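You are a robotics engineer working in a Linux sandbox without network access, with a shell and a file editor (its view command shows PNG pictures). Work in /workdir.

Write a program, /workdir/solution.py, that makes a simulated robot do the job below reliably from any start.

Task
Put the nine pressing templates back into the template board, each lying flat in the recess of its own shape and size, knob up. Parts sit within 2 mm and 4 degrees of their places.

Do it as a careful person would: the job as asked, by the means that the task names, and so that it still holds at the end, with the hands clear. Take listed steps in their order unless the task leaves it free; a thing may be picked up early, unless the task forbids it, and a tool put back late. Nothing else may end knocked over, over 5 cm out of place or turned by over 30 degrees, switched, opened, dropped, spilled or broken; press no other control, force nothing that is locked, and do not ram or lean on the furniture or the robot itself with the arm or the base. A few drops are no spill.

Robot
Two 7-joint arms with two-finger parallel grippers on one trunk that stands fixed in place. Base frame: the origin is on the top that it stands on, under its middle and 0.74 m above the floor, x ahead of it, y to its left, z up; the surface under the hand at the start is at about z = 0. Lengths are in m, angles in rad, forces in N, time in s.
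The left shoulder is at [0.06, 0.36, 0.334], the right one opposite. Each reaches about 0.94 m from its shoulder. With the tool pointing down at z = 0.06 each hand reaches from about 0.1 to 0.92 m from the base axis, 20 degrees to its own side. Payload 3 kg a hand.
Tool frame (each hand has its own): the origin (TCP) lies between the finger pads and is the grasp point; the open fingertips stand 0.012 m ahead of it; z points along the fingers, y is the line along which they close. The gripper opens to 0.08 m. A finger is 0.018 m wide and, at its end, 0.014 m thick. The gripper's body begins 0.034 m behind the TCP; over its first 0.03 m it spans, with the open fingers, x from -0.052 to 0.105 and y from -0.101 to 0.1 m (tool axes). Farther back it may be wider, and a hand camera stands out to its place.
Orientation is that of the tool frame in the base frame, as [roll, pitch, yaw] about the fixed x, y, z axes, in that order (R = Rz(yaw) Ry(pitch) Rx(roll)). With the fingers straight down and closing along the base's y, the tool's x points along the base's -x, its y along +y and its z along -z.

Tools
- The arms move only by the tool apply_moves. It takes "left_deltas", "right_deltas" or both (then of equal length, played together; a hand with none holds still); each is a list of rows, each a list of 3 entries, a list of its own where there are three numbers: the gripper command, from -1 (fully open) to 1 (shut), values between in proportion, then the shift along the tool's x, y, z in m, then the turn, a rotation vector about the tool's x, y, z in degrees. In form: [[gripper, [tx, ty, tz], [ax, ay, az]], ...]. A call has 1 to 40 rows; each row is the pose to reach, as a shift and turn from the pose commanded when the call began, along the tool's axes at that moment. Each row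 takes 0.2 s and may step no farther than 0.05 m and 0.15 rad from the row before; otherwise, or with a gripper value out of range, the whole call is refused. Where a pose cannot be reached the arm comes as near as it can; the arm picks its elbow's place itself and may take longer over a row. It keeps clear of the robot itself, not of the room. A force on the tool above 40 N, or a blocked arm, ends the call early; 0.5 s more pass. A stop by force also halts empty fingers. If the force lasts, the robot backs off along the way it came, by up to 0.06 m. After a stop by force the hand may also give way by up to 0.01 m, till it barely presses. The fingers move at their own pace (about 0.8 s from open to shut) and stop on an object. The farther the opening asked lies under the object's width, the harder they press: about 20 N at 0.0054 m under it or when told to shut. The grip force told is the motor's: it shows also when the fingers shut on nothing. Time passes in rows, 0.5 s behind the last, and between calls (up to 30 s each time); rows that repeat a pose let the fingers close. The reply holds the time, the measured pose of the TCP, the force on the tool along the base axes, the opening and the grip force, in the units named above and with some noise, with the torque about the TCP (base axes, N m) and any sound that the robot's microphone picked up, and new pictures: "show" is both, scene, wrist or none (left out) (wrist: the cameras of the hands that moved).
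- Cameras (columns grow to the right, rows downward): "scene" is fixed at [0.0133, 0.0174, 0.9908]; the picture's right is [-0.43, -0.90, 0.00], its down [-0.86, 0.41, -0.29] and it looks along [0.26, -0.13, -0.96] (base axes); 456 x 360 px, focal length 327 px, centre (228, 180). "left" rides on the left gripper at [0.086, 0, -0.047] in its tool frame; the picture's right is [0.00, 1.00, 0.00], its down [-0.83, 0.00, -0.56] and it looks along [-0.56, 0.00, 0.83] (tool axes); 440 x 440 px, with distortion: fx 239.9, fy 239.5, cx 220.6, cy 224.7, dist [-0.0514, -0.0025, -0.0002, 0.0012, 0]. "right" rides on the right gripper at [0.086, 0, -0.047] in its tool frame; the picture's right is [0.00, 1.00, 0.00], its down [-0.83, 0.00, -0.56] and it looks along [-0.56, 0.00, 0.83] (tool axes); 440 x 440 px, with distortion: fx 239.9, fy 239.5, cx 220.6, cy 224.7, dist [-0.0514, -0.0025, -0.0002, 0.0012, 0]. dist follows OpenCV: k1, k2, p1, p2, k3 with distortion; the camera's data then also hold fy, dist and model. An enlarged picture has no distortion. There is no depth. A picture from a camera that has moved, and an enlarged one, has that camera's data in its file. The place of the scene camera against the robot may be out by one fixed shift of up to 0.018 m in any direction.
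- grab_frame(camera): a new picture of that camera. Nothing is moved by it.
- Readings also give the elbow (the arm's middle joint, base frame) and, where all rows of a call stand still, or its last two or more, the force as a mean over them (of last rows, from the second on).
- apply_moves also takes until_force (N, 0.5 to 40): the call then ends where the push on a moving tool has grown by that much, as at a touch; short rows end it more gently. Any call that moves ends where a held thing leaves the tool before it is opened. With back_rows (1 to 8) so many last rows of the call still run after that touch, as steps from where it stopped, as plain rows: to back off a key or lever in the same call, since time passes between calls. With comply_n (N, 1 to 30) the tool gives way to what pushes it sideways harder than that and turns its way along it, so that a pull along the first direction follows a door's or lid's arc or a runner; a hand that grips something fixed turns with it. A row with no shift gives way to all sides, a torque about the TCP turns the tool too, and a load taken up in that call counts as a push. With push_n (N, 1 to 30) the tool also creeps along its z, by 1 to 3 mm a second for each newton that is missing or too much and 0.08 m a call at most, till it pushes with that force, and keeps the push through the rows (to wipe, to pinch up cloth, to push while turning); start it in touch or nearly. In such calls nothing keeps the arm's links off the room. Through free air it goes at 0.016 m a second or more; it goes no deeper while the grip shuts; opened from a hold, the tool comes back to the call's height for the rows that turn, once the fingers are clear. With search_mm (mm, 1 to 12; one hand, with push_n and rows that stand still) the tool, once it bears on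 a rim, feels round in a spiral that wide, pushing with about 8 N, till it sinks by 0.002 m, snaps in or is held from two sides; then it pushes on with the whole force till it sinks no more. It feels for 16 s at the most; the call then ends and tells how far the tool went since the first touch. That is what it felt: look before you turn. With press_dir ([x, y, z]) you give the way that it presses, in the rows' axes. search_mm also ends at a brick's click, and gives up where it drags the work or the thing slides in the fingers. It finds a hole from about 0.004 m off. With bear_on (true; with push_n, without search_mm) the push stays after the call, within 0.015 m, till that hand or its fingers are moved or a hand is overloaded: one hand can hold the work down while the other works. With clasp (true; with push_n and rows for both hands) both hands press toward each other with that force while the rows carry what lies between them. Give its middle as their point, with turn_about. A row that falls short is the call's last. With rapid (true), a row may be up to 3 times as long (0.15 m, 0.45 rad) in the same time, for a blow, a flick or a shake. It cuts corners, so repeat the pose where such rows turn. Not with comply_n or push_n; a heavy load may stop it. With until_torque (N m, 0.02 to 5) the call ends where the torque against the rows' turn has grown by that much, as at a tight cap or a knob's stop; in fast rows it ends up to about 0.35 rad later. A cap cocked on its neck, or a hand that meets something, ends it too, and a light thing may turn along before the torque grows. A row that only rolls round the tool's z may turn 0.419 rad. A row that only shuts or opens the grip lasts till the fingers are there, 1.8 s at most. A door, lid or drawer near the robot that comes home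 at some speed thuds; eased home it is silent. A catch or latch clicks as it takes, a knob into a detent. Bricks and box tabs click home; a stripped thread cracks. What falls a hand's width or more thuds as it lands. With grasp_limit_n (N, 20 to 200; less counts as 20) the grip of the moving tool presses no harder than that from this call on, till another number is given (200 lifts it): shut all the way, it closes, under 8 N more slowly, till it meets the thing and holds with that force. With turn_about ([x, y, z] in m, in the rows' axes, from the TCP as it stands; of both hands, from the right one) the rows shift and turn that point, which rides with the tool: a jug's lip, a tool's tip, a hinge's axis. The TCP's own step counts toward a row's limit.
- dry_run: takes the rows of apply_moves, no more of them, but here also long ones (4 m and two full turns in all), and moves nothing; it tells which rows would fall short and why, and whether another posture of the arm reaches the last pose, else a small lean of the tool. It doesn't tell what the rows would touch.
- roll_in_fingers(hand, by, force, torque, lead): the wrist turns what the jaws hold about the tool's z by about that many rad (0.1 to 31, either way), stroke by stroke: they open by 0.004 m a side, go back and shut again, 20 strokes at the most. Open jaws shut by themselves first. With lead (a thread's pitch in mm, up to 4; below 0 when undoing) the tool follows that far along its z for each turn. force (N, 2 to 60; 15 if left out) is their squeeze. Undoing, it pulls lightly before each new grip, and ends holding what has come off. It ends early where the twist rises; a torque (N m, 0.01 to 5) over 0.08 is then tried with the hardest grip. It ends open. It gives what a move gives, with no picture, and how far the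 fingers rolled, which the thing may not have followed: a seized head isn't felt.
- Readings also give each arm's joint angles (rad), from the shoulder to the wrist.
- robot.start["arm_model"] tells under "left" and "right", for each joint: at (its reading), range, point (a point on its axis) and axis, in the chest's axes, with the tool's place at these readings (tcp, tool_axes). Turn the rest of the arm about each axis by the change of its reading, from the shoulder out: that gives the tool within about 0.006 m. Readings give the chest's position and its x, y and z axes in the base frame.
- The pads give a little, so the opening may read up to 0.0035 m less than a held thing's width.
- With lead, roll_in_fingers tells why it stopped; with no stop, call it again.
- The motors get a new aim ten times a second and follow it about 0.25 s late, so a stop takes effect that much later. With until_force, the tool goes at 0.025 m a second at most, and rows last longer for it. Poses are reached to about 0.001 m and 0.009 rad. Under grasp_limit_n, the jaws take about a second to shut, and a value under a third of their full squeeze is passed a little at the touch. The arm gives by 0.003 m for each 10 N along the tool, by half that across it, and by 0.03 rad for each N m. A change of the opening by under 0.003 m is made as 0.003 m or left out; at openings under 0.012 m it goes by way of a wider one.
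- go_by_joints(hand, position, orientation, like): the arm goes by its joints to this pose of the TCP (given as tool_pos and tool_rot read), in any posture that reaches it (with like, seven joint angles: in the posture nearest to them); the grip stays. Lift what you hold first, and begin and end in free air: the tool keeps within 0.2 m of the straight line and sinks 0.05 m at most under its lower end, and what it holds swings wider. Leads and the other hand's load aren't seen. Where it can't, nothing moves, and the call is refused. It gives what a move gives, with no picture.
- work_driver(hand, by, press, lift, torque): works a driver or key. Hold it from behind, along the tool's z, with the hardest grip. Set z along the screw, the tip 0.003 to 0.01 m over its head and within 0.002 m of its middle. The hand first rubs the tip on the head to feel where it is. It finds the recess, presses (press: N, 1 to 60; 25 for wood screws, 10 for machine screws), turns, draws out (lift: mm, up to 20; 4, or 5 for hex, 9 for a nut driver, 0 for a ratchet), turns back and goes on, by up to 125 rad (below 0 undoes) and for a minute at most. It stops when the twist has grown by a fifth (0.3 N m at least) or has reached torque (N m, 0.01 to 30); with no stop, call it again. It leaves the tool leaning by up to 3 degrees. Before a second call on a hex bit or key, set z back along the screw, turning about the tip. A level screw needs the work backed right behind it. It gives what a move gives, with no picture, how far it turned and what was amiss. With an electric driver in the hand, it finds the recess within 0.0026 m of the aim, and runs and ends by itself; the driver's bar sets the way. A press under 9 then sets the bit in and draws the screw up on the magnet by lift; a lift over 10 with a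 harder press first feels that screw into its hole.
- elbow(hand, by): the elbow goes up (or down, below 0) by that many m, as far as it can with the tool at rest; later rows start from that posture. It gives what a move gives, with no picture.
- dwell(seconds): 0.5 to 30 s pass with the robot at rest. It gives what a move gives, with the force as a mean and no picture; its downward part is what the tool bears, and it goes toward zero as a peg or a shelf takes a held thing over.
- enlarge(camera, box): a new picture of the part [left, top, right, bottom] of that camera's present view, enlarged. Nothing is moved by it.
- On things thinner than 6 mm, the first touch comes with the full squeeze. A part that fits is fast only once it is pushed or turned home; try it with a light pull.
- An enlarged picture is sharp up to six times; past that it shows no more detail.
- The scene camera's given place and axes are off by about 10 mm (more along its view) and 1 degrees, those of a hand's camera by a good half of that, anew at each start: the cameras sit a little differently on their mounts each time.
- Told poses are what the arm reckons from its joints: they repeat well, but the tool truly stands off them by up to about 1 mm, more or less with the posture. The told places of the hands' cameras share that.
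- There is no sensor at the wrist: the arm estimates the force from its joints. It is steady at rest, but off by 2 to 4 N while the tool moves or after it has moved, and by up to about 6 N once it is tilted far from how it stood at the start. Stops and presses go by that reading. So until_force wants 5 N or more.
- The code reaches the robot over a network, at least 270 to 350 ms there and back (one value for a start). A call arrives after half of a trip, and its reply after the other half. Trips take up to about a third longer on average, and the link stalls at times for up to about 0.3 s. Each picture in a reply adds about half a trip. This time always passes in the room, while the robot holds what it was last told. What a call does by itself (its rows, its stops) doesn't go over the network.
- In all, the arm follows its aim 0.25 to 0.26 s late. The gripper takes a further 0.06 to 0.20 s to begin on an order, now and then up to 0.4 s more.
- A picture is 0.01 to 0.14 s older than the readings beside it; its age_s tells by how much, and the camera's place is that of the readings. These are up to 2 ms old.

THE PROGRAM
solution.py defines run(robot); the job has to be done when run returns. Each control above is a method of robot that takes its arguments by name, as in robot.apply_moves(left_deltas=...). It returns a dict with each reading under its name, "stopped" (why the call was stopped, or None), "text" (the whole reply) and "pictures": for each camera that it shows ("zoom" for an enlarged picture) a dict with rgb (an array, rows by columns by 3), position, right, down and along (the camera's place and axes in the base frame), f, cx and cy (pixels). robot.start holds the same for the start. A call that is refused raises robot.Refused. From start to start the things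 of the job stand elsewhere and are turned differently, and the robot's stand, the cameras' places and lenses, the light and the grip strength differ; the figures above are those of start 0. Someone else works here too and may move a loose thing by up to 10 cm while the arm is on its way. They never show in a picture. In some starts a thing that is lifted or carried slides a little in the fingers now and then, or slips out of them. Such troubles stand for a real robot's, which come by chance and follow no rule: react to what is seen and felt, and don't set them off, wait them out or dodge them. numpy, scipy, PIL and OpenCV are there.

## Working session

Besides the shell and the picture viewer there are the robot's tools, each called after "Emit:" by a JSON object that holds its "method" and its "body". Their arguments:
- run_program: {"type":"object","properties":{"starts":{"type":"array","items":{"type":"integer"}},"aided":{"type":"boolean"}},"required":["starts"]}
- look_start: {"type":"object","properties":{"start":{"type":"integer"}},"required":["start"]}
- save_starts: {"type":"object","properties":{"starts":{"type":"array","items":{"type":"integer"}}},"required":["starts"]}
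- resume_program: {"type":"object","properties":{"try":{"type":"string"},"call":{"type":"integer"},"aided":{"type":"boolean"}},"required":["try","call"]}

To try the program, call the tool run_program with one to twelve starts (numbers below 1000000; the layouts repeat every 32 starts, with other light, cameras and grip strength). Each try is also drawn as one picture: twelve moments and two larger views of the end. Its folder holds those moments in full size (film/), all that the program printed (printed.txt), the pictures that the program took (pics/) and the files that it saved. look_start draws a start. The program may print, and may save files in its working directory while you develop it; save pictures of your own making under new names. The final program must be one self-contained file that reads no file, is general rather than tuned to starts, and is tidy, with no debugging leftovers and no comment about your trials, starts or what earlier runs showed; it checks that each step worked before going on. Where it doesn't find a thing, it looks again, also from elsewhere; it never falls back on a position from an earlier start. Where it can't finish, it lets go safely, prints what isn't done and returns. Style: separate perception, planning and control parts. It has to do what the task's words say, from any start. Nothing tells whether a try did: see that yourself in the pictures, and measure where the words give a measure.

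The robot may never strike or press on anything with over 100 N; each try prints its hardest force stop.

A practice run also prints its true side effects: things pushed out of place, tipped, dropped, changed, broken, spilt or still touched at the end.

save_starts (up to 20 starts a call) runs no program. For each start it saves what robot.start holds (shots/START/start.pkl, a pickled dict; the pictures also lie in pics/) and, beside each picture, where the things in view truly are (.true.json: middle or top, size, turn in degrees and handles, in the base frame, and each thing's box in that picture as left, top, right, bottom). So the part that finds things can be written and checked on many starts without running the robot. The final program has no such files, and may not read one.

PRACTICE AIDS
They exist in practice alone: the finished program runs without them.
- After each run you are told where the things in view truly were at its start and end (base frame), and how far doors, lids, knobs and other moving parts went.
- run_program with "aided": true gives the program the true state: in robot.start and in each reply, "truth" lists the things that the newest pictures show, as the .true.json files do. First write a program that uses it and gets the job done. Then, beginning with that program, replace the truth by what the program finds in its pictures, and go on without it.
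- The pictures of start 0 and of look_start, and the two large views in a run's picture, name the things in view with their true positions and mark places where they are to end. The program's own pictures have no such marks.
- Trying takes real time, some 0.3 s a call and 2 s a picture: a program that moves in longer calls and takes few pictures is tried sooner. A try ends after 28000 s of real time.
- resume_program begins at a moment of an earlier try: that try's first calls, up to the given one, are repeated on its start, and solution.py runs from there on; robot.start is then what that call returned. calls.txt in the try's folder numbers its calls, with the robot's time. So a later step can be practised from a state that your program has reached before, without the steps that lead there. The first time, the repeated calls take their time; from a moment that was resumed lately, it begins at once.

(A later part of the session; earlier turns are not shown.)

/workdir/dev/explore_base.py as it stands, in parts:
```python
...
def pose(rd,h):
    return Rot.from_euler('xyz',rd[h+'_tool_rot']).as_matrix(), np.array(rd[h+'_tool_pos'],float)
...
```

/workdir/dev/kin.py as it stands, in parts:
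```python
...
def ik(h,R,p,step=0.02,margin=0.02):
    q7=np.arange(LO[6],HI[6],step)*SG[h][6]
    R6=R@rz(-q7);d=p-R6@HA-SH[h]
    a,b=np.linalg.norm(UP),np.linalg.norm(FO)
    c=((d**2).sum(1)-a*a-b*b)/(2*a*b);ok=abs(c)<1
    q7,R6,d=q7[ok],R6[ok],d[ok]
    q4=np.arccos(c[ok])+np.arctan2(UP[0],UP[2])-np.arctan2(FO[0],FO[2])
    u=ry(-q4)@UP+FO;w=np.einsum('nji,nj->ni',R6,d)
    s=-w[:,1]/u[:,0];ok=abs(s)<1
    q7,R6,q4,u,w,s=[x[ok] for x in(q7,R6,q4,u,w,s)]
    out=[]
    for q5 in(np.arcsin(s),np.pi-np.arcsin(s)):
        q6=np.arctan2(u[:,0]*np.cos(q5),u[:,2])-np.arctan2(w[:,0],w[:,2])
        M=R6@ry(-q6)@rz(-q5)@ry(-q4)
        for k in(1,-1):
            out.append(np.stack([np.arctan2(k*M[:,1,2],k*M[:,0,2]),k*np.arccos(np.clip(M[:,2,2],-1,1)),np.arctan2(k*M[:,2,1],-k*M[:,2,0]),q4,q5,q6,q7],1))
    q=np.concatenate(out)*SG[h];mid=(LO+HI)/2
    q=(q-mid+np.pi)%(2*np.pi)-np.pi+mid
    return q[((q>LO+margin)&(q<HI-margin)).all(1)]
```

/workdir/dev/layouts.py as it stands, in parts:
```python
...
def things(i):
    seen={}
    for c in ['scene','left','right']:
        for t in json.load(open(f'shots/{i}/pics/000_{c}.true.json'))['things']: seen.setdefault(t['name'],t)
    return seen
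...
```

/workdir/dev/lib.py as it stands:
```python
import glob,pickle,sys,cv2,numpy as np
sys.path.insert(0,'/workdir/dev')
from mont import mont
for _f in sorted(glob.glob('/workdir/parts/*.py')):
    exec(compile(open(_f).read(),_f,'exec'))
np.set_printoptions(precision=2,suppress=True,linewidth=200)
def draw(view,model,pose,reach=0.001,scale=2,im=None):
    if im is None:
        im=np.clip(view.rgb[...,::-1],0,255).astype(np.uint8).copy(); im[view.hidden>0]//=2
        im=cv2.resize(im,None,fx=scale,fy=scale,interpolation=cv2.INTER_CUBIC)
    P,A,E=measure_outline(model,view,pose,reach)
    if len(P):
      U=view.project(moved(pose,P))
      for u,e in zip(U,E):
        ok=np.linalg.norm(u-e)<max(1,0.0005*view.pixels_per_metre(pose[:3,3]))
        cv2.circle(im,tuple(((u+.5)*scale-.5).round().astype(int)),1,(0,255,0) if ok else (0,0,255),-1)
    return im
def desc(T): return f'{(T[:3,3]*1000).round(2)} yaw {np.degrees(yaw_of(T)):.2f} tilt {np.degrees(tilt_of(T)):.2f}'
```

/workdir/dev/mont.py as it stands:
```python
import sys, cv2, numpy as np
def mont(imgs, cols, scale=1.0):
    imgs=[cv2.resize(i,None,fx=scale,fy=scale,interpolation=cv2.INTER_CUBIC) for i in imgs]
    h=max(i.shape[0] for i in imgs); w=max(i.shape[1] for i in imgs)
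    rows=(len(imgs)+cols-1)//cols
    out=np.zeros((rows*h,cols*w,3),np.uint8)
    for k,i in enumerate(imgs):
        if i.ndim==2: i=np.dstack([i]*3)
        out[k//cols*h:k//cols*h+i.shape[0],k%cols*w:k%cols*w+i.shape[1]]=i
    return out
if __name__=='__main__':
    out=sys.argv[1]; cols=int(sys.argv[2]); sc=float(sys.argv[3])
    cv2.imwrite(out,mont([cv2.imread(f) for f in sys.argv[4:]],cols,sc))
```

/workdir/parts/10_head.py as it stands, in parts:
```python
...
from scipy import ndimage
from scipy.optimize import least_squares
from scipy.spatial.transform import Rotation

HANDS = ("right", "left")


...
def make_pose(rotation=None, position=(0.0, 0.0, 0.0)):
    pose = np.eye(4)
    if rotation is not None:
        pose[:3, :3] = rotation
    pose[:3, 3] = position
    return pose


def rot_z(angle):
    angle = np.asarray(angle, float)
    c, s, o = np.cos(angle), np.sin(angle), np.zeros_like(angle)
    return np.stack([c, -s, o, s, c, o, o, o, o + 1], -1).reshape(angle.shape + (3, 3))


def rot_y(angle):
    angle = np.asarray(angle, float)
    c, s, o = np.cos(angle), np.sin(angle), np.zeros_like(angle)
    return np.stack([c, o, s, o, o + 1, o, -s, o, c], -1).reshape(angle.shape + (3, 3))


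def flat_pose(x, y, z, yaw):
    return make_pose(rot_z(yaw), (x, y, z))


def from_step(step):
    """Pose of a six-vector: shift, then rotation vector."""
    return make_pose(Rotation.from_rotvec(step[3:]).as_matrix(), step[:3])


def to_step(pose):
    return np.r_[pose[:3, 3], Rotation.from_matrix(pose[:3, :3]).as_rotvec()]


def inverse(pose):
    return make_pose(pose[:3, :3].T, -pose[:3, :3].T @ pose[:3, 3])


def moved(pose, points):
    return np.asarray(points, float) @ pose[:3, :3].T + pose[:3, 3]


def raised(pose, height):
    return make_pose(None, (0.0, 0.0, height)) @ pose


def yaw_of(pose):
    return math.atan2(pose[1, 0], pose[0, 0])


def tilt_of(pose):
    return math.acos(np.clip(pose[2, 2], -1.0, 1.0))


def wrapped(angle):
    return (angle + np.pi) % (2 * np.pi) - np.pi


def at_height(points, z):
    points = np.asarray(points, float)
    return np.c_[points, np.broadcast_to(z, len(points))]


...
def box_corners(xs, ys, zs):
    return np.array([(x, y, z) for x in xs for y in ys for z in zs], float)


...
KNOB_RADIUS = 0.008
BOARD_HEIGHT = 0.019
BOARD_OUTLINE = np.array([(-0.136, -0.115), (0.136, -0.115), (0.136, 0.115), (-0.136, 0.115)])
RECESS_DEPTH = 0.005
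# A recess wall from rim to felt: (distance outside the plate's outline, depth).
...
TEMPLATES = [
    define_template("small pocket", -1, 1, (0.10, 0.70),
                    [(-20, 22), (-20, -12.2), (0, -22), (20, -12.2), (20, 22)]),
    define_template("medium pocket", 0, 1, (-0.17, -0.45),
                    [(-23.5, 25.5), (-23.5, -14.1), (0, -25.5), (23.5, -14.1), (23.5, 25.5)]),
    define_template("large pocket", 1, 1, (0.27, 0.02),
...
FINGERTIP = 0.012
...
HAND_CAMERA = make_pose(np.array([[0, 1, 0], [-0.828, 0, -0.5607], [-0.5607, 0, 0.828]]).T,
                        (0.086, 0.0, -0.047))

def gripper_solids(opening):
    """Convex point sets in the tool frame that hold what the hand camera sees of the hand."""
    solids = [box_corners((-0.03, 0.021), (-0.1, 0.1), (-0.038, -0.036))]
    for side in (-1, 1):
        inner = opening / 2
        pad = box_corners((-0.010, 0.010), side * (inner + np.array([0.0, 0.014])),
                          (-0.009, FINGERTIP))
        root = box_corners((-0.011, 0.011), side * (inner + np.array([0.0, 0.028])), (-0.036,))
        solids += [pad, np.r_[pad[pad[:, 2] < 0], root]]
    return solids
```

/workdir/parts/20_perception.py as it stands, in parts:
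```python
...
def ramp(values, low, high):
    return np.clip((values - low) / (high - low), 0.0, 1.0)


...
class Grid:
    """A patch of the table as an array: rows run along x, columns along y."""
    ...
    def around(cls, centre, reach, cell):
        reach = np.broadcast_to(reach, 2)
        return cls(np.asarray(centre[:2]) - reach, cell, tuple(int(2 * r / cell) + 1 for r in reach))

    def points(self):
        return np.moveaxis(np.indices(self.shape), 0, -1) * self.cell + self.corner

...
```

```bash
cd /workdir; python3 - <<'E'
s=open('parts/10_head.py').read()
s=s.replace('''from scipy.optimize import least_squares
from scipy.spatial.transform import Rotation
''','''from scipy.optimize import least_squares
from scipy.sparse.csgraph import dijkstra
from scipy.spatial.distance import cdist
from scipy.spatial.transform import Rotation
''')
s=s.replace("RECESS_DEPTH = 0.005","RECESS_DEPTH = 0.0045")
s=s.replace("(0.086, 0.0, -0.047))","(0.0858, 0.0, -0.0476))")
s=s.replace('''        pad = box_corners((-0.010, 0.010), side * (inner + np.array([0.0, 0.014])),
                          (-0.009, FINGERTIP))
        root = box_corners((-0.011, 0.011), side * (inner + np.array([0.0, 0.028])), (-0.036,))''','''        pad = box_corners((-0.009, 0.009), side * (inner + np.array([0.0, 0.014])),
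                          (-0.009, FINGERTIP - 0.001))
        root = box_corners((-0.011, 0.011), side * (inner + np.array([0.006, 0.034])), (-0.036,))''')
open('parts/10_head.py','w').write(s)
E
cat > parts/40_planning.py <<'E'


# ---------------------------------------------------------------------------
# Planning: the arms' kinematics and bulk
# ---------------------------------------------------------------------------

SHOULDERS = {"right": np.array([0.06, -0.36, 0.334]), "left": np.array([0.06, 0.36, 0.334])}
JOINT_SIGNS = {"right": np.ones(7), "left": np.array([-1.0, 1, -1, 1, -1, 1, -1])}
JOINT_LOW = np.array([-2.862, -1.727, -2.862, 0.5, -2.862, -0.575, -3.647])
JOINT_HIGH = np.array([2.862, 1.727, 2.862, 3.036, 2.862, 3.124, 2.076])
JOINT_MARGIN = 0.04
UPPER_ARM = np.array([0.0825, 0.0, 0.316])
FOREARM = np.array([-0.0825, 0.0, 0.384])
WRIST_TO_TCP = np.array([-0.088, 0.0, 0.207])

# Spheres (x, y, z, radius) about the shoulder, the elbow, the wrist and the TCP.
UPPER_ARM_SPHERES = np.array([(0, 0, 0.11, 0.062), (0, 0, 0.19, 0.062), (0.04, 0, 0.27, 0.062)])
ELBOW_SPHERES = np.array([(0, 0.05, 0, 0.06), (0, -0.05, 0, 0.06), (-0.07, 0, 0.08, 0.062),
                          (-0.0825, 0, 0.16, 0.06)])
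WRIST_SPHERES = np.array([(0, side * y, z, r) for side in (-1, 1) for y, z, r in
                          ((0.045, -0.15, 0.05), (0.06, -0.08, 0.045), (0.05, 0, 0.055))])
HAND_SPHERES = np.array(
    [(0, 0, -0.25, 0.045), (0, 0, -0.19, 0.047), (0, 0, -0.13, 0.047), (0, 0, -0.066, 0.032),
     (-0.03, 0, -0.06, 0.022), (0.05, 0, -0.075, 0.025), (0.084, 0, -0.056, 0.024)]
    + [(x, side * y, z, r) for side in (-1, 1) for x, y, z, r in
       ((0.045, 0.045, -0.13, 0.028), (0, 0.035, -0.066, 0.032), (0, 0.07, -0.066, 0.032),
        (0, 0.085, -0.052, 0.019), (0, 0.034, -0.02, 0.016), (0, 0.026, 0.002, 0.010))])
NO_SPHERES = np.zeros((0, 4))
WRIST_START = len(UPPER_ARM_SPHERES) + len(ELBOW_SPHERES)
HAND_START = WRIST_START + len(WRIST_SPHERES)

# Upright cylinders (x, y, radius, top): the camera's post and the feet of the arms.
COLUMNS = np.array([(-0.03, 0, 0.055, 0.16), (-0.045, 0, 0.025, 1.1)]
                   + [(x, y, r, top) for y in (-0.36, 0.36) for x, r, top in
                      ((0.06, 0.062, 0.38), (0.057, 0.078, 0.13), (0.0, 0.1, 0.07))])


def arm_frames(hand, joints):
    """The rotations after each joint, and the places of shoulder, elbow, wrist and TCP."""
    angles = np.asarray(joints) * JOINT_SIGNS[hand]
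    turns = [rot_z(angles[..., 0])]
    for k in range(1, 7):
        turns.append(turns[-1] @ (rot_y if k % 2 else rot_z)(angles[..., k]))
    elbow = SHOULDERS[hand] + turns[2] @ UPPER_ARM
    wrist = elbow + turns[3] @ FOREARM
    tcp = wrist + turns[5] @ WRIST_TO_TCP
    return turns, (np.broadcast_to(SHOULDERS[hand], tcp.shape), elbow, wrist, tcp)


def tool_pose(hand, joints):
    turns, places = arm_frames(hand, joints)
    return make_pose(turns[6], places[3])


def arm_spheres(hand, joints, load=NO_SPHERES):
    """Centres and radii of the spheres of an arm and of what its hand carries."""
    turns, places = arm_frames(hand, joints)
    links = (UPPER_ARM_SPHERES, ELBOW_SPHERES, WRIST_SPHERES, np.r_[HAND_SPHERES, load])
    centres = [place[..., None, :] + spheres[:, :3] @ np.swapaxes(turns[k], -1, -2)
               for k, place, spheres in zip((2, 3, 4, 6), places, links)]
    return np.concatenate(centres, -2), np.concatenate(links)[:, 3]


def shoulder_spheres(hand, joints):
    """Centres of the two ends of the shoulder's housing, whose radius is that of the upper arm."""
    turns, places = arm_frames(hand, joints)
    return places[0][..., None, :] + np.array([[-0.065], [0.065]]) * turns[0][..., None, :, 1]


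def within_limits(joints):
    return ((joints > JOINT_LOW + JOINT_MARGIN) & (joints < JOINT_HIGH - JOINT_MARGIN)).all(-1)


def postures(hand, pose):
    """Joint angles that put the tool at a pose, for a sweep of the last joint."""
    q7 = np.arange(JOINT_LOW[6], JOINT_HIGH[6], 0.025) * JOINT_SIGNS[hand][6]
    flange = pose[:3, :3] @ rot_z(-q7)
    reach = pose[:3, 3] - flange @ WRIST_TO_TCP - SHOULDERS[hand]
    upper, fore = np.linalg.norm(UPPER_ARM), np.linalg.norm(FOREARM)
    with np.errstate(invalid="ignore", divide="ignore"):
        q4 = (np.arccos(((reach ** 2).sum(1) - upper ** 2 - fore ** 2) / (2 * upper * fore))
              + np.arctan2(UPPER_ARM[0], UPPER_ARM[2]) - np.arctan2(FOREARM[0], FOREARM[2]))
        in_forearm = rot_y(-q4) @ UPPER_ARM + FOREARM
        in_flange = np.einsum("nji,nj->ni", flange, reach)
        twist = np.arcsin(-in_flange[:, 1] / in_forearm[:, 0])
    found = []
    for q5 in (twist, np.pi - twist):
        q6 = (np.arctan2(in_forearm[:, 0] * np.cos(q5), in_forearm[:, 2])
              - np.arctan2(in_flange[:, 0], in_flange[:, 2]))
        arm = flange @ rot_y(-q6) @ rot_z(-q5) @ rot_y(-q4)
        for sign in (1, -1):
            found.append(np.c_[np.arctan2(sign * arm[:, 1, 2], sign * arm[:, 0, 2]),
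                               sign * np.arccos(np.clip(arm[:, 2, 2], -1, 1)),
                               np.arctan2(sign * arm[:, 2, 1], -sign * arm[:, 2, 0]),
                               q4, q5, q6, q7])
    middle = (JOINT_LOW + JOINT_HIGH) / 2
    joints = wrapped(np.concatenate(found) * JOINT_SIGNS[hand] - middle) + middle
    return joints[within_limits(joints)]


def awkwardness(joints):
    """A cost for postures that are twisted or close to a joint's limit."""
    margins = np.minimum(joints - JOINT_LOW, JOINT_HIGH - joints)
    return (((1 - ramp(margins, 0.0, 0.3)) ** 2).sum(-1) * 1.2
            + joints ** 2 @ (0.05, 0.02, 0.08, 0.0, 0.15, 0.0, 0.0))


def column_gaps(points):
    """Distances from points to the nearest of the robot's columns."""
    across = np.hypot(points[..., :1] - COLUMNS[:, 0], points[..., 1:2] - COLUMNS[:, 1])
    across, above = across - COLUMNS[:, 2], points[..., 2:] - COLUMNS[:, 3]
    return np.where(above > 0, np.hypot(np.maximum(across, 0), above), across).min(-1)


def load_spheres(template, grip):
    """Spheres in the tool frame that hold a template with the pose `grip` in that frame."""
    rim = np.r_[template.outline, (template.outline + np.roll(template.outline, 1, 0)) / 2]
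    return at_height(moved(grip, at_height(rim * 0.9, 0.004)), 0.008)


# ---------------------------------------------------------------------------
# Planning: clearances and routes
# ---------------------------------------------------------------------------

# Gaps to: things measured by stereo; the table, the board and the knobs; the robot itself.
LEAST_GAPS = np.array([0.005, 0.002, 0.003])
TRAVEL_GAPS = np.array([0.03, 0.03, 0.03])
EASY_GAPS = np.array([0.05, 0.008, 0.05])


def other_hand(hand):
    return HANDS[1 - HANDS.index(hand)]


class Room:
    """What an arm has to keep clear of."""

    def __init__(self):
        self.joints = {}          # hand -> its arm's joint angles
        self.board = None
        self.knobs = np.zeros((0, 3))
        self.balked = []          # (hand, joint angles) that the robot couldn't work from
        self.field = None
        self.set_heights(np.where(near_shoulders(ROOM_GRID), 0.0, UNSEEN_HEIGHT))

    def set_heights(self, heights):
        levels = np.arange(0.0, 0.55, ROOM_GRID.cell)
        solid = heights[..., None] > levels
        self.field = (ndimage.distance_transform_edt(~solid) - 0.5) * ROOM_GRID.cell

    def distance_to_things(self, points):
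        index = np.concatenate([ROOM_GRID.index(points), points[..., 2:] / ROOM_GRID.cell], -1)
        return ndimage.map_coordinates(self.field, np.moveaxis(index, -1, 0), order=1,
                                       mode="nearest")

    def distance_to_work(self, points):
        distances = points[..., 2]
        if self.board is not None:
            beyond = moved(inverse(self.board), points)
            beyond[..., :2] = np.abs(beyond[..., :2]) - BOARD_OUTLINE.max(0)
            distances = np.minimum(distances, np.linalg.norm(np.maximum(beyond, 0), axis=-1))
        if len(self.knobs):
            to_knobs = cdist(points.reshape(-1, 3), self.knobs).min(1) - 1.3 * KNOB_RADIUS
            distances = np.minimum(distances, to_knobs.reshape(distances.shape))
        return distances

    def distance_to_other_arm(self, hand, points):
        other = other_hand(hand)
        centres, radii = arm_spheres(other, self.joints[other])
        centres = np.r_[centres, shoulder_spheres(other, self.joints[other])]
        radii = np.r_[radii, radii[0], radii[0]]
        return (cdist(points.reshape(-1, 3), centres) - radii).min(1).reshape(points.shape[:-1])

    def hand_gaps(self, pose):
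        """The three gaps of a hand alone."""
        centres = moved(pose, HAND_SPHERES[:, :3])
        distances = (self.distance_to_things(centres), self.distance_to_work(centres),
                     column_gaps(centres))
        return (distances - HAND_SPHERES[:, 3]).min(1)

    def gaps(self, hand, joints, load=NO_SPHERES):
        """The three gaps for each of many postures."""
        centres, radii = arm_spheres(hand, joints, load)
        robot = self.distance_to_other_arm(hand, centres) - 0.015
        own = np.concatenate([shoulder_spheres(hand, joints), centres[:, :2]], 1)
        outer = centres[:, WRIST_START:]
        to_own = np.linalg.norm(outer[:, :, None] - own[:, None], axis=-1).min(2) - radii[0]
        to_own[:, :HAND_START - WRIST_START] += 0.04   # the joints' limits keep the forearm off
        robot[:, WRIST_START:] = np.minimum.reduce([robot[:, WRIST_START:], to_own,
                                                    column_gaps(outer)])
        robot[:, 2:WRIST_START] = np.minimum(robot[:, 2:WRIST_START],
                                             column_gaps(centres[:, 2:WRIST_START]))
        distances = (self.distance_to_things(centres), self.distance_to_work(centres), robot)
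        return (distances - radii).min(2).T

    def costs(self, hand, joints, load=NO_SPHERES):
        """How bad it is to stand in each of many postures; infinite where there is no room."""
        gaps = self.gaps(hand, joints, load)
        costs = awkwardness(joints) + (1 - ramp(gaps, 0.0, EASY_GAPS)) ** 2 @ (4.0, 1.0, 2.0)
        for balked_hand, balked in self.balked:
            if balked_hand == hand:
                costs += 4.0 * np.exp(-((joints - balked) ** 2).sum(1) / 0.25)
        return np.where((gaps > LEAST_GAPS).all(1), costs, np.inf)


@dataclass
class Stance:
    """A posture from which a hand does something, and what it costs."""
    cost: float
    joints: np.ndarray = None


def cheapest(joints, costs):
    if not len(costs) or np.isinf(costs.min()):
        return Stance(np.inf)
    return Stance(costs.min(), joints[costs.argmin()])


def likely_postures(room, hand, pose):
    """A thinned set of the less awkward postures for a pose."""
    if (room.hand_gaps(pose) < LEAST_GAPS).any():
        return np.zeros((0, 7))
    joints = postures(hand, pose)
    joints = joints[np.argsort(awkwardness(joints))]
    ranks = np.unique((np.linspace(0, 1, 40) ** 2 * (len(joints) - 1)).astype(int))
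    return joints[ranks] if len(joints) else joints


def stance_at(room, hand, pose):
    """The best posture for a pose, with some regard to the way there."""
    joints = likely_postures(room, hand, pose)
    if not len(joints):
        return Stance(np.inf)
    way = np.abs(joints - room.joints[hand]).max(1)
    return cheapest(joints, room.costs(hand, joints) + 0.2 * way)


def stance_above(room, hand, pose):
    """The best posture HOVER above a pose from which the tool can go straight down to it."""
    low = likely_postures(room, hand, pose)
    high = postures(hand, raised(pose, HOVER)) if len(low) else low
    if not len(high):
        return Stance(np.inf)
    apart = cdist(low, high, "chebyshev")
    high = high[(apart + 0.3 * awkwardness(high)).argmin(1)]
    change = np.abs(high - low).max(1)
    costs = room.costs(hand, np.r_[low, high]).reshape(2, -1)
    return cheapest(high, np.where(change < 0.9, (0.6, 0.4) @ costs + change ** 2, np.inf))


def plan_route(room, hand, goal, load=NO_SPHERES):
    """Postures that lead to a goal with a clear, straight way in joint space between each two."""
    ends = np.array([room.joints[hand], goal])
    end_places = arm_frames(hand, ends)[1][3]
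    end_gaps = room.gaps(hand, ends, load)
    end_gaps -= 0.15 * np.abs(end_gaps) + 0.001

    def clear(joints):
        turns, places = arm_frames(hand, joints)
        away = cdist(places[3], end_places)[:, :, None]
        away = away + 0.05 * cdist(joints, ends, "chebyshev")[:, :, None]
        needed = np.minimum((end_gaps + 0.12 * np.maximum(away - 0.05, 0)).min(1), TRAVEL_GAPS)
        return (room.gaps(hand, joints, load) > needed).all(1) & (turns[6][:, 2, 2] < -0.3)

    def line(start, end):
        return np.linspace(start, end, 3 + int(np.abs(end - start).max() / 0.03))

    nodes = ends
    random = np.random.default_rng(len(room.balked))
    for spread in (0.0, 0.1, 0.3, 0.6, 1.0):
        if spread:
            extra = route_samples(hand, ends, spread, random)
            nodes = np.r_[nodes, extra[clear(extra)]]
        path = lazy_shortest_path(cdist(nodes, nodes) + 0.5,
                                  lambda a, b: clear(line(nodes[a], nodes[b])).all())
        if path:
            return [stop for a, b in zip(path, path[1:]) for stop in stops(nodes[a], nodes[b])]
    return None


def route_samples(hand, ends, spread, random):
    """Postures near the straight way between two: raised, and scattered in joint space."""
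    samples = []
    for joints in np.linspace(*ends, 7):
        for height in np.array([0.4, 1.0]) * spread ** 0.5 * 0.35:
            higher = postures(hand, raised(tool_pose(hand, joints), height))
            samples += list(higher[np.argsort(np.linalg.norm(higher - joints, axis=1))[:1]])
    seeds = np.r_[ends, np.reshape(samples, (-1, 7))]
    scattered = seeds[random.integers(len(seeds), size=40)] + random.normal(0, spread, (40, 7))
    samples = np.r_[seeds[2:], scattered]
    return samples[within_limits(samples)]


def lazy_shortest_path(lengths, is_open, checks=250):
    """The shortest path from node 0 to node 1, testing only the edges that it would use."""
    tested = set()
    while len(tested) < checks:
        distances, before = dijkstra(lengths, indices=0, return_predecessors=True)
        if np.isinf(distances[1]):
            break
        path = [1]
        while path[0] != 0:
            path.insert(0, before[path[0]])
        for a, b in zip(path, path[1:]):
            if (a, b) not in tested:
                tested.add((a, b))
                if not is_open(a, b):
                    lengths[a, b] = lengths[b, a] = np.inf
                    break
        else:
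            return path
    return None


def stops(start, end):
    """A straight way in joint space, cut into pieces over which the tool swings little."""
    pieces = math.ceil((np.abs(end - start) / (1.1, 0.9, 1.1, 1.1, 1.6, 1.4, 2.8)).max() + 1e-9)
    return list(np.linspace(start, end, pieces + 1)[1:])


# ---------------------------------------------------------------------------
# Planning: viewpoints, grasps and transfers
# ---------------------------------------------------------------------------

HOVER = 0.065
GRASP_HEIGHT = 0.0215
FINGERS_DOWN = np.diag([-1.0, 1.0, -1.0])
GRASP_YAWS = np.arange(36) * 2 * np.pi / 36
# Ways to take a knob: (lean about the closing line, offset along the tool's x, cost).
GRASP_STYLES = ((0.0, 0.0, 0.0), (0.25, 0.0, 0.8), (-0.2, 0.0, 1.2), (-0.36, 0.004, 2.5))
HAND_COSTS = {"right": 0.0, "left": 0.6}
REGRASP_COST = 2.0


def camera_pose(position, target, roll):
    """A camera at a position that looks at a target, rolled about its line of sight."""
    along = np.subtract(target, position) / np.linalg.norm(np.subtract(target, position))
    down = rot_z(roll)[:, 0]
    right = np.cross(down, along) / np.linalg.norm(np.cross(down, along))
    return make_pose(np.c_[right, np.cross(along, right), along], position)


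def viewing_stance(room, hand, position, target, rolls=GRASP_YAWS[::2]):
    """The best posture that puts a hand's camera at a position, looking at a target."""
    poses = [camera_pose(position, target, roll) @ inverse(HAND_CAMERA) for roll in rolls]
    return min((stance_at(room, hand, pose) for pose in poses), key=lambda stance: stance.cost)


def parking_stance(room, hand):
    """A posture high up and turned outward, out of the other arm's way."""
    turn = rot_z(math.copysign(0.55, SHOULDERS[hand][1]))
    return stance_at(room, hand, make_pose(turn @ FINGERS_DOWN,
                                           SHOULDERS[hand] + turn @ (0.38, 0.0, 0.11)))


def grasp_pose(yaw, style):
    """The tool's pose in a template's frame."""
    lean, offset, _ = style
    return (make_pose(rot_z(yaw) @ FINGERS_DOWN @ rot_y(lean), (0.0, 0.0, GRASP_HEIGHT))
            @ make_pose(None, (offset, 0.0, 0.0)))


def grasp_costs(room, hand, pose, style):
    """For each grasp yaw, the cost of taking or leaving a template at a pose."""
    costs = [stance_above(room, hand, pose @ grasp_pose(yaw, style)).cost for yaw in GRASP_YAWS]
    return np.array(costs) + (style[2] + HAND_COSTS[hand]) / 2


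@dataclass
class Transfer:
    """How to take a template, and where to leave it: at `spot` on the table, else in its seat."""
    cost: float
    hand: str = None
    grasp: np.ndarray = None
    spot: np.ndarray = None


def plan_transfer(room, pose, seat, spots):
    """The best way to bring a template to its seat, or to a spot from which that is easier."""
    best, picks = Transfer(np.inf), []
    for style in GRASP_STYLES:
        for hand in HANDS:
            if style[2] + HAND_COSTS[hand] < best.cost:
                pick = grasp_costs(room, hand, pose, style)
                if np.isfinite(pick).any():
                    picks.append((hand, style, pick))
                    total = pick + grasp_costs(room, hand, seat, style)
                    if total.min() < best.cost:
                        best = Transfer(total.min(), hand,
                                        grasp_pose(GRASP_YAWS[total.argmin()], style))
    picks.sort(key=lambda option: option[2].min())
    if picks and picks[0][2].min() + REGRASP_COST + 1.0 < best.cost:
        best = min(best, plan_regrasp(room, picks[:2], seat, spots), key=lambda way: way.cost)
    return best


def plan_regrasp(room, picks, seat, spots):
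    """The best first step of a transfer in two, by way of one of the spots."""
    def by_turn(first, second):
        """Entry [turn, yaw]: one grasp yaw at two places, the second turned by whole steps."""
        return np.array([first + np.roll(second, -turn) for turn in range(len(first))])

    upright = GRASP_STYLES[0]
    places = {hand: grasp_costs(room, hand, seat, upright) for hand in HANDS}
    finisher = min(HANDS, key=lambda hand: places[hand].min())
    best = Transfer(np.inf)
    for spot in spots:
        again = grasp_costs(room, finisher, spot, upright)
        rest = by_turn(places[finisher], again).min(1)
        for hand, style, pick in picks:
            if rest.min() + pick.min() + REGRASP_COST < best.cost:
                same = hand == finisher and style == upright
                leave = again if same else grasp_costs(room, hand, spot, style)
                total = by_turn(pick, leave) + rest[:, None] + REGRASP_COST
                turn, yaw = np.unravel_index(total.argmin(), total.shape)
                if total.min() < best.cost:
                    best = Transfer(total.min(), hand, grasp_pose(GRASP_YAWS[yaw], style),
                                    spot @ make_pose(rot_z(GRASP_YAWS[turn])))
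    return best
E
cat > parts/30_survey.py <<'E'


# ---------------------------------------------------------------------------
# Perception: a hand camera's mount
# ---------------------------------------------------------------------------

MOUNT_LEEWAY = np.array([0.006, 0.006, 0.006, 0.012, 0.012, 0.012])
ARM_NOISE = np.array([0.0004, 0.0004, 0.0004, 0.0012, 0.0012, 0.0012])


def calibrate_mount(sightings):
    """A camera's true pose in the frame that it is told to have, and the board's pose.
    `sightings` holds (view, free fit of the board in that view)."""
    seen = [(view.told_pose, inverse(fit.pose) @ view.pose, np.linalg.cholesky(fit.information).T)
            for view, fit in sightings]
    first = sightings[0][1].pose

    def unpack(values):
        mount = from_step(values[:6] * MOUNT_LEEWAY)
        board = flat_pose(*(first[:2, 3] + 0.1 * values[6:8]), BOARD_HEIGHT + 0.001 * values[8],
                          yaw_of(first) + values[9])
        return mount, board, values[10:].reshape(-1, 6) * ARM_NOISE

    def errors(values):
        mount, board, slips = unpack(values)
        misfits = [weights @ to_step(camera @ inverse(told @ mount @ from_step(slip)) @ board)
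                   for (told, camera, weights), slip in zip(seen, slips)]
        return np.concatenate(misfits + [values])

    solution = least_squares(errors, np.zeros(10 + 6 * len(seen)), loss="soft_l1", f_scale=2.0)
    return unpack(solution.x)[:2]


# ---------------------------------------------------------------------------
# Perception: the heights of the things around
# ---------------------------------------------------------------------------

ROOM_GRID = Grid.around((0.35, -0.1), (0.65, 1.0), 0.01)
UNSEEN_HEIGHT = 0.28


def near_shoulders(grid):
    return np.hypot(grid.points()[..., 0] - 0.06, np.abs(grid.points()[..., 1]) - 0.36) < 0.22
E
cat > dev/t8.py <<'E'
from lib import *
from layouts import things
import time
def truth_room(i):
    T=things(i);P=ROOM_GRID.points();H=np.zeros(ROOM_GRID.shape)
    for n,t in T.items():
        if n.endswith(' template') or n=='template board': continue
        loc=(P-t['centre'][:2])@rot_z(np.radians(t['yaw']))[:2,:2];s=np.array(t['size'])
        ins=(np.abs(loc)<s[:2]/2+0.005).all(-1);top=t['foot_top_z'][1]
        h=np.clip((loc[...,1]+s[1]/2+0.005)*1.43,0,top) if 'leaflet' in n else top
        H=np.maximum(H,ins*h)
    H[P[...,0]>0.78]=0.5
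    r=Room();r.set_heights(H);b=T['template board'];r.board=flat_pose(*b['centre'][:2],0.019,np.radians(b['yaw']))
    s=pickle.load(open(f'shots/{i}/start.pkl','rb'));r.joints={h:np.array(s[h+'_joint angles']) for h in HANDS}
    for h in HANDS: r.joints[h]=parking_stance(r,h).joints
    poses={t:flat_pose(*T[t.name+' template']['centre'][:2],0,np.radians(T[t.name+' template']['yaw'])) for t in TEMPLATES if t.name+' template' in T}
    return r,poses
if __name__=='__main__':
  for i in map(int,sys.argv[1:]):
    r,poses=truth_room(i);print('start',i,desc(r.board),r.joints if i==0 else '')
    for t,p in poses.items():
        t0=time.time();r.knobs=np.array([moved(q,(0,0,0.016)) for u,q in poses.items() if u is not t])
        spots=[flat_pose(*q[:2,3],0,0) for u,q in poses.items() if u is not t]
        keep=r.knobs;tr=plan_transfer(r,p,r.board@t.seat,[]);t1=time.time()
        if tr.hand is None:
            r.knobs=keep[:0];tr=plan_transfer(r,p,r.board@t.seat,spots)
        if tr.hand is None: print('  ',t.name,'NONE',p[:2,3]);continue
        a=stance_above(r,tr.hand,p@tr.grasp);b=stance_above(r,tr.hand,(r.board@t.seat if tr.spot is None else tr.spot)@tr.grasp)
        home=r.joints[tr.hand];r1=plan_route(r,tr.hand,a.joints);r.joints[tr.hand]=a.joints;r2=plan_route(r,tr.hand,b.joints,load_spheres(t,inverse(tr.grasp)));r.joints[tr.hand]=home
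        print('  ',t.name[:8].ljust(8),p[:2,3],f'{tr.cost:.1f}',tr.hand,'lean',round(np.pi-tilt_of(tr.grasp),2),'SPOT' if tr.spot is not None else '',a.joints,r.gaps(tr.hand,a.joints[None])[0]*100,r1 and len(r1),r2 and len(r2),f'{t1-t0:.1f} {time.time()-t1:.1f}')
E
python3 dev/t8.py 0 12
```

```text
start 0 [ 400. -115.   19.] yaw -90.00 tilt 0.00 {'right': array([-0.37, -0.58, -0.15,  2.33, -0.08,  1.38,  0.08]), 'left': array([-0.37, -0.58, -0.15,  2.33, -0.08,  1.38,  0.08])}
   small po [ 0.17 -0.14] 0.8 left lean 0.0  [ 1.04  0.36  0.29  2.34 -0.23  0.46  0.65] [31.36  6.94  5.53] 2 1 1.1 0.0
   medium p [0.56 0.1 ] 2.8 right lean 0.0  [ 0.56  0.72  0.21  1.69 -0.2   0.75  1.3 ] [ 3.47  7.45 13.4 ] 2 2 1.6 0.1
   large po [ 0.38 -0.4 ] 0.7 right lean 0.0  [-0.22 -0.02  0.1   2.96  0.01  0.21  1.63] [ 7.94  7.45 10.86] 1 1 0.4 0.0
   red coll [ 0.26 -0.39] 1.8 left lean 0.0  [ 0.79  1.37  1.1   0.99 -1.13  1.31  0.5 ] [17.02  7.45  0.8 ] 3 2 2.0 0.1
   round po [0.1  0.04] 0.5 right lean 0.0  [ 1.07  0.14  0.36  2.71 -0.17  0.3  -1.35] [35.43  7.45  3.01] 2 1 0.2 0.0
   green co [0.2 0.1] 0.3 right lean 0.0  [ 0.95  0.3   0.3   2.45 -0.22  0.41  0.95] [30.86  7.45  8.65] 2 2 0.3 0.0
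   cuff     [ 0.35 -0.32] 0.8 left lean 0.0  [ 1.01  0.9   0.2   1.36 -0.2   0.91 -0.05] [14.07  7.45  7.54] 2 2 1.0 0.0
   placket  [ 0.24 -0.12] 0.8 left lean 0.0  [ 0.87  0.38  0.31  2.32 -0.25  0.47 -2.6 ] [24.61  5.87 11.58] 2 2 1.3 0.0
   flap     [ 0.21 -0.01] 0.9 left lean 0.0  [ 0.89  0.12  0.28  2.73 -0.12  0.29  1.63] [30.86  7.45  8.23] 2 1 1.3 0.0
start 12 [ 315. -454.   19.] yaw -92.00 tilt 0.00 
   small po [ 0.18 -0.66] 1.2 right lean 0.0  [-0.95 -0.03 -0.24  2.97 -0.04  0.21  0.1 ] [49.63  7.45 10.37] 1 2 1.1 0.0
   medium p [ 0.24 -0.24] 2.0 right lean 0.25  [ 0.3   0.2  -0.14  2.75 -2.49 -0.41 -2.75] [15.16  6.93  4.76] 2 3 2.2 0.1
   large po [ 0.29 -0.67] 0.3 right lean 0.0  [-0.61  0.1  -0.29  2.77  0.1   0.28 -2.32] [39.25  7.45 15.  ] 1 2 0.4 0.0
   red coll [ 0.07 -0.61] 2.8 right lean 0.0  [-0.86  0.22 -0.82  2.68 -2.65 -0.35 -1.62] [49.26  7.45  8.48] 2 2 2.0 0.0
   round po [ 0.45 -0.25] 1.4 right lean 0.0  [ 0.11  0.13  0.15  2.72 -0.07  0.3   0.43] [10.18  7.01 15.49] 1 2 2.0 0.0
   green co [ 0.32 -0.21] 1.7 right lean 0.25  [ 0.47 -0.05  0.06  2.92 -0.49  0.45 -0.55] [13.47  6.79  9.58] 1 1 2.1 0.0
   cuff     [ 0.43 -0.7 ] 2.4 right lean 0.25  [-0.11  0.39 -0.57  2.39 -0.11  0.41 -1.5 ] [26.08  7.46 14.26] 2 3 1.3 0.1
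   placket  [ 0.13 -0.14] 3.4 right lean 0.25  [ 1.17  0.24 -0.27  2.68 -2.54 -0.46 -2.85] [15.06  7.46  6.39] 2 2 2.3 0.0
   flap     [ 0.13 -0.46] 5.7 right lean 0.2  [-1.28  0.11  0.59  2.92  2.82 -0.35  0.08] [34.24  7.45  1.95] 2 4 0.5 0.0
```

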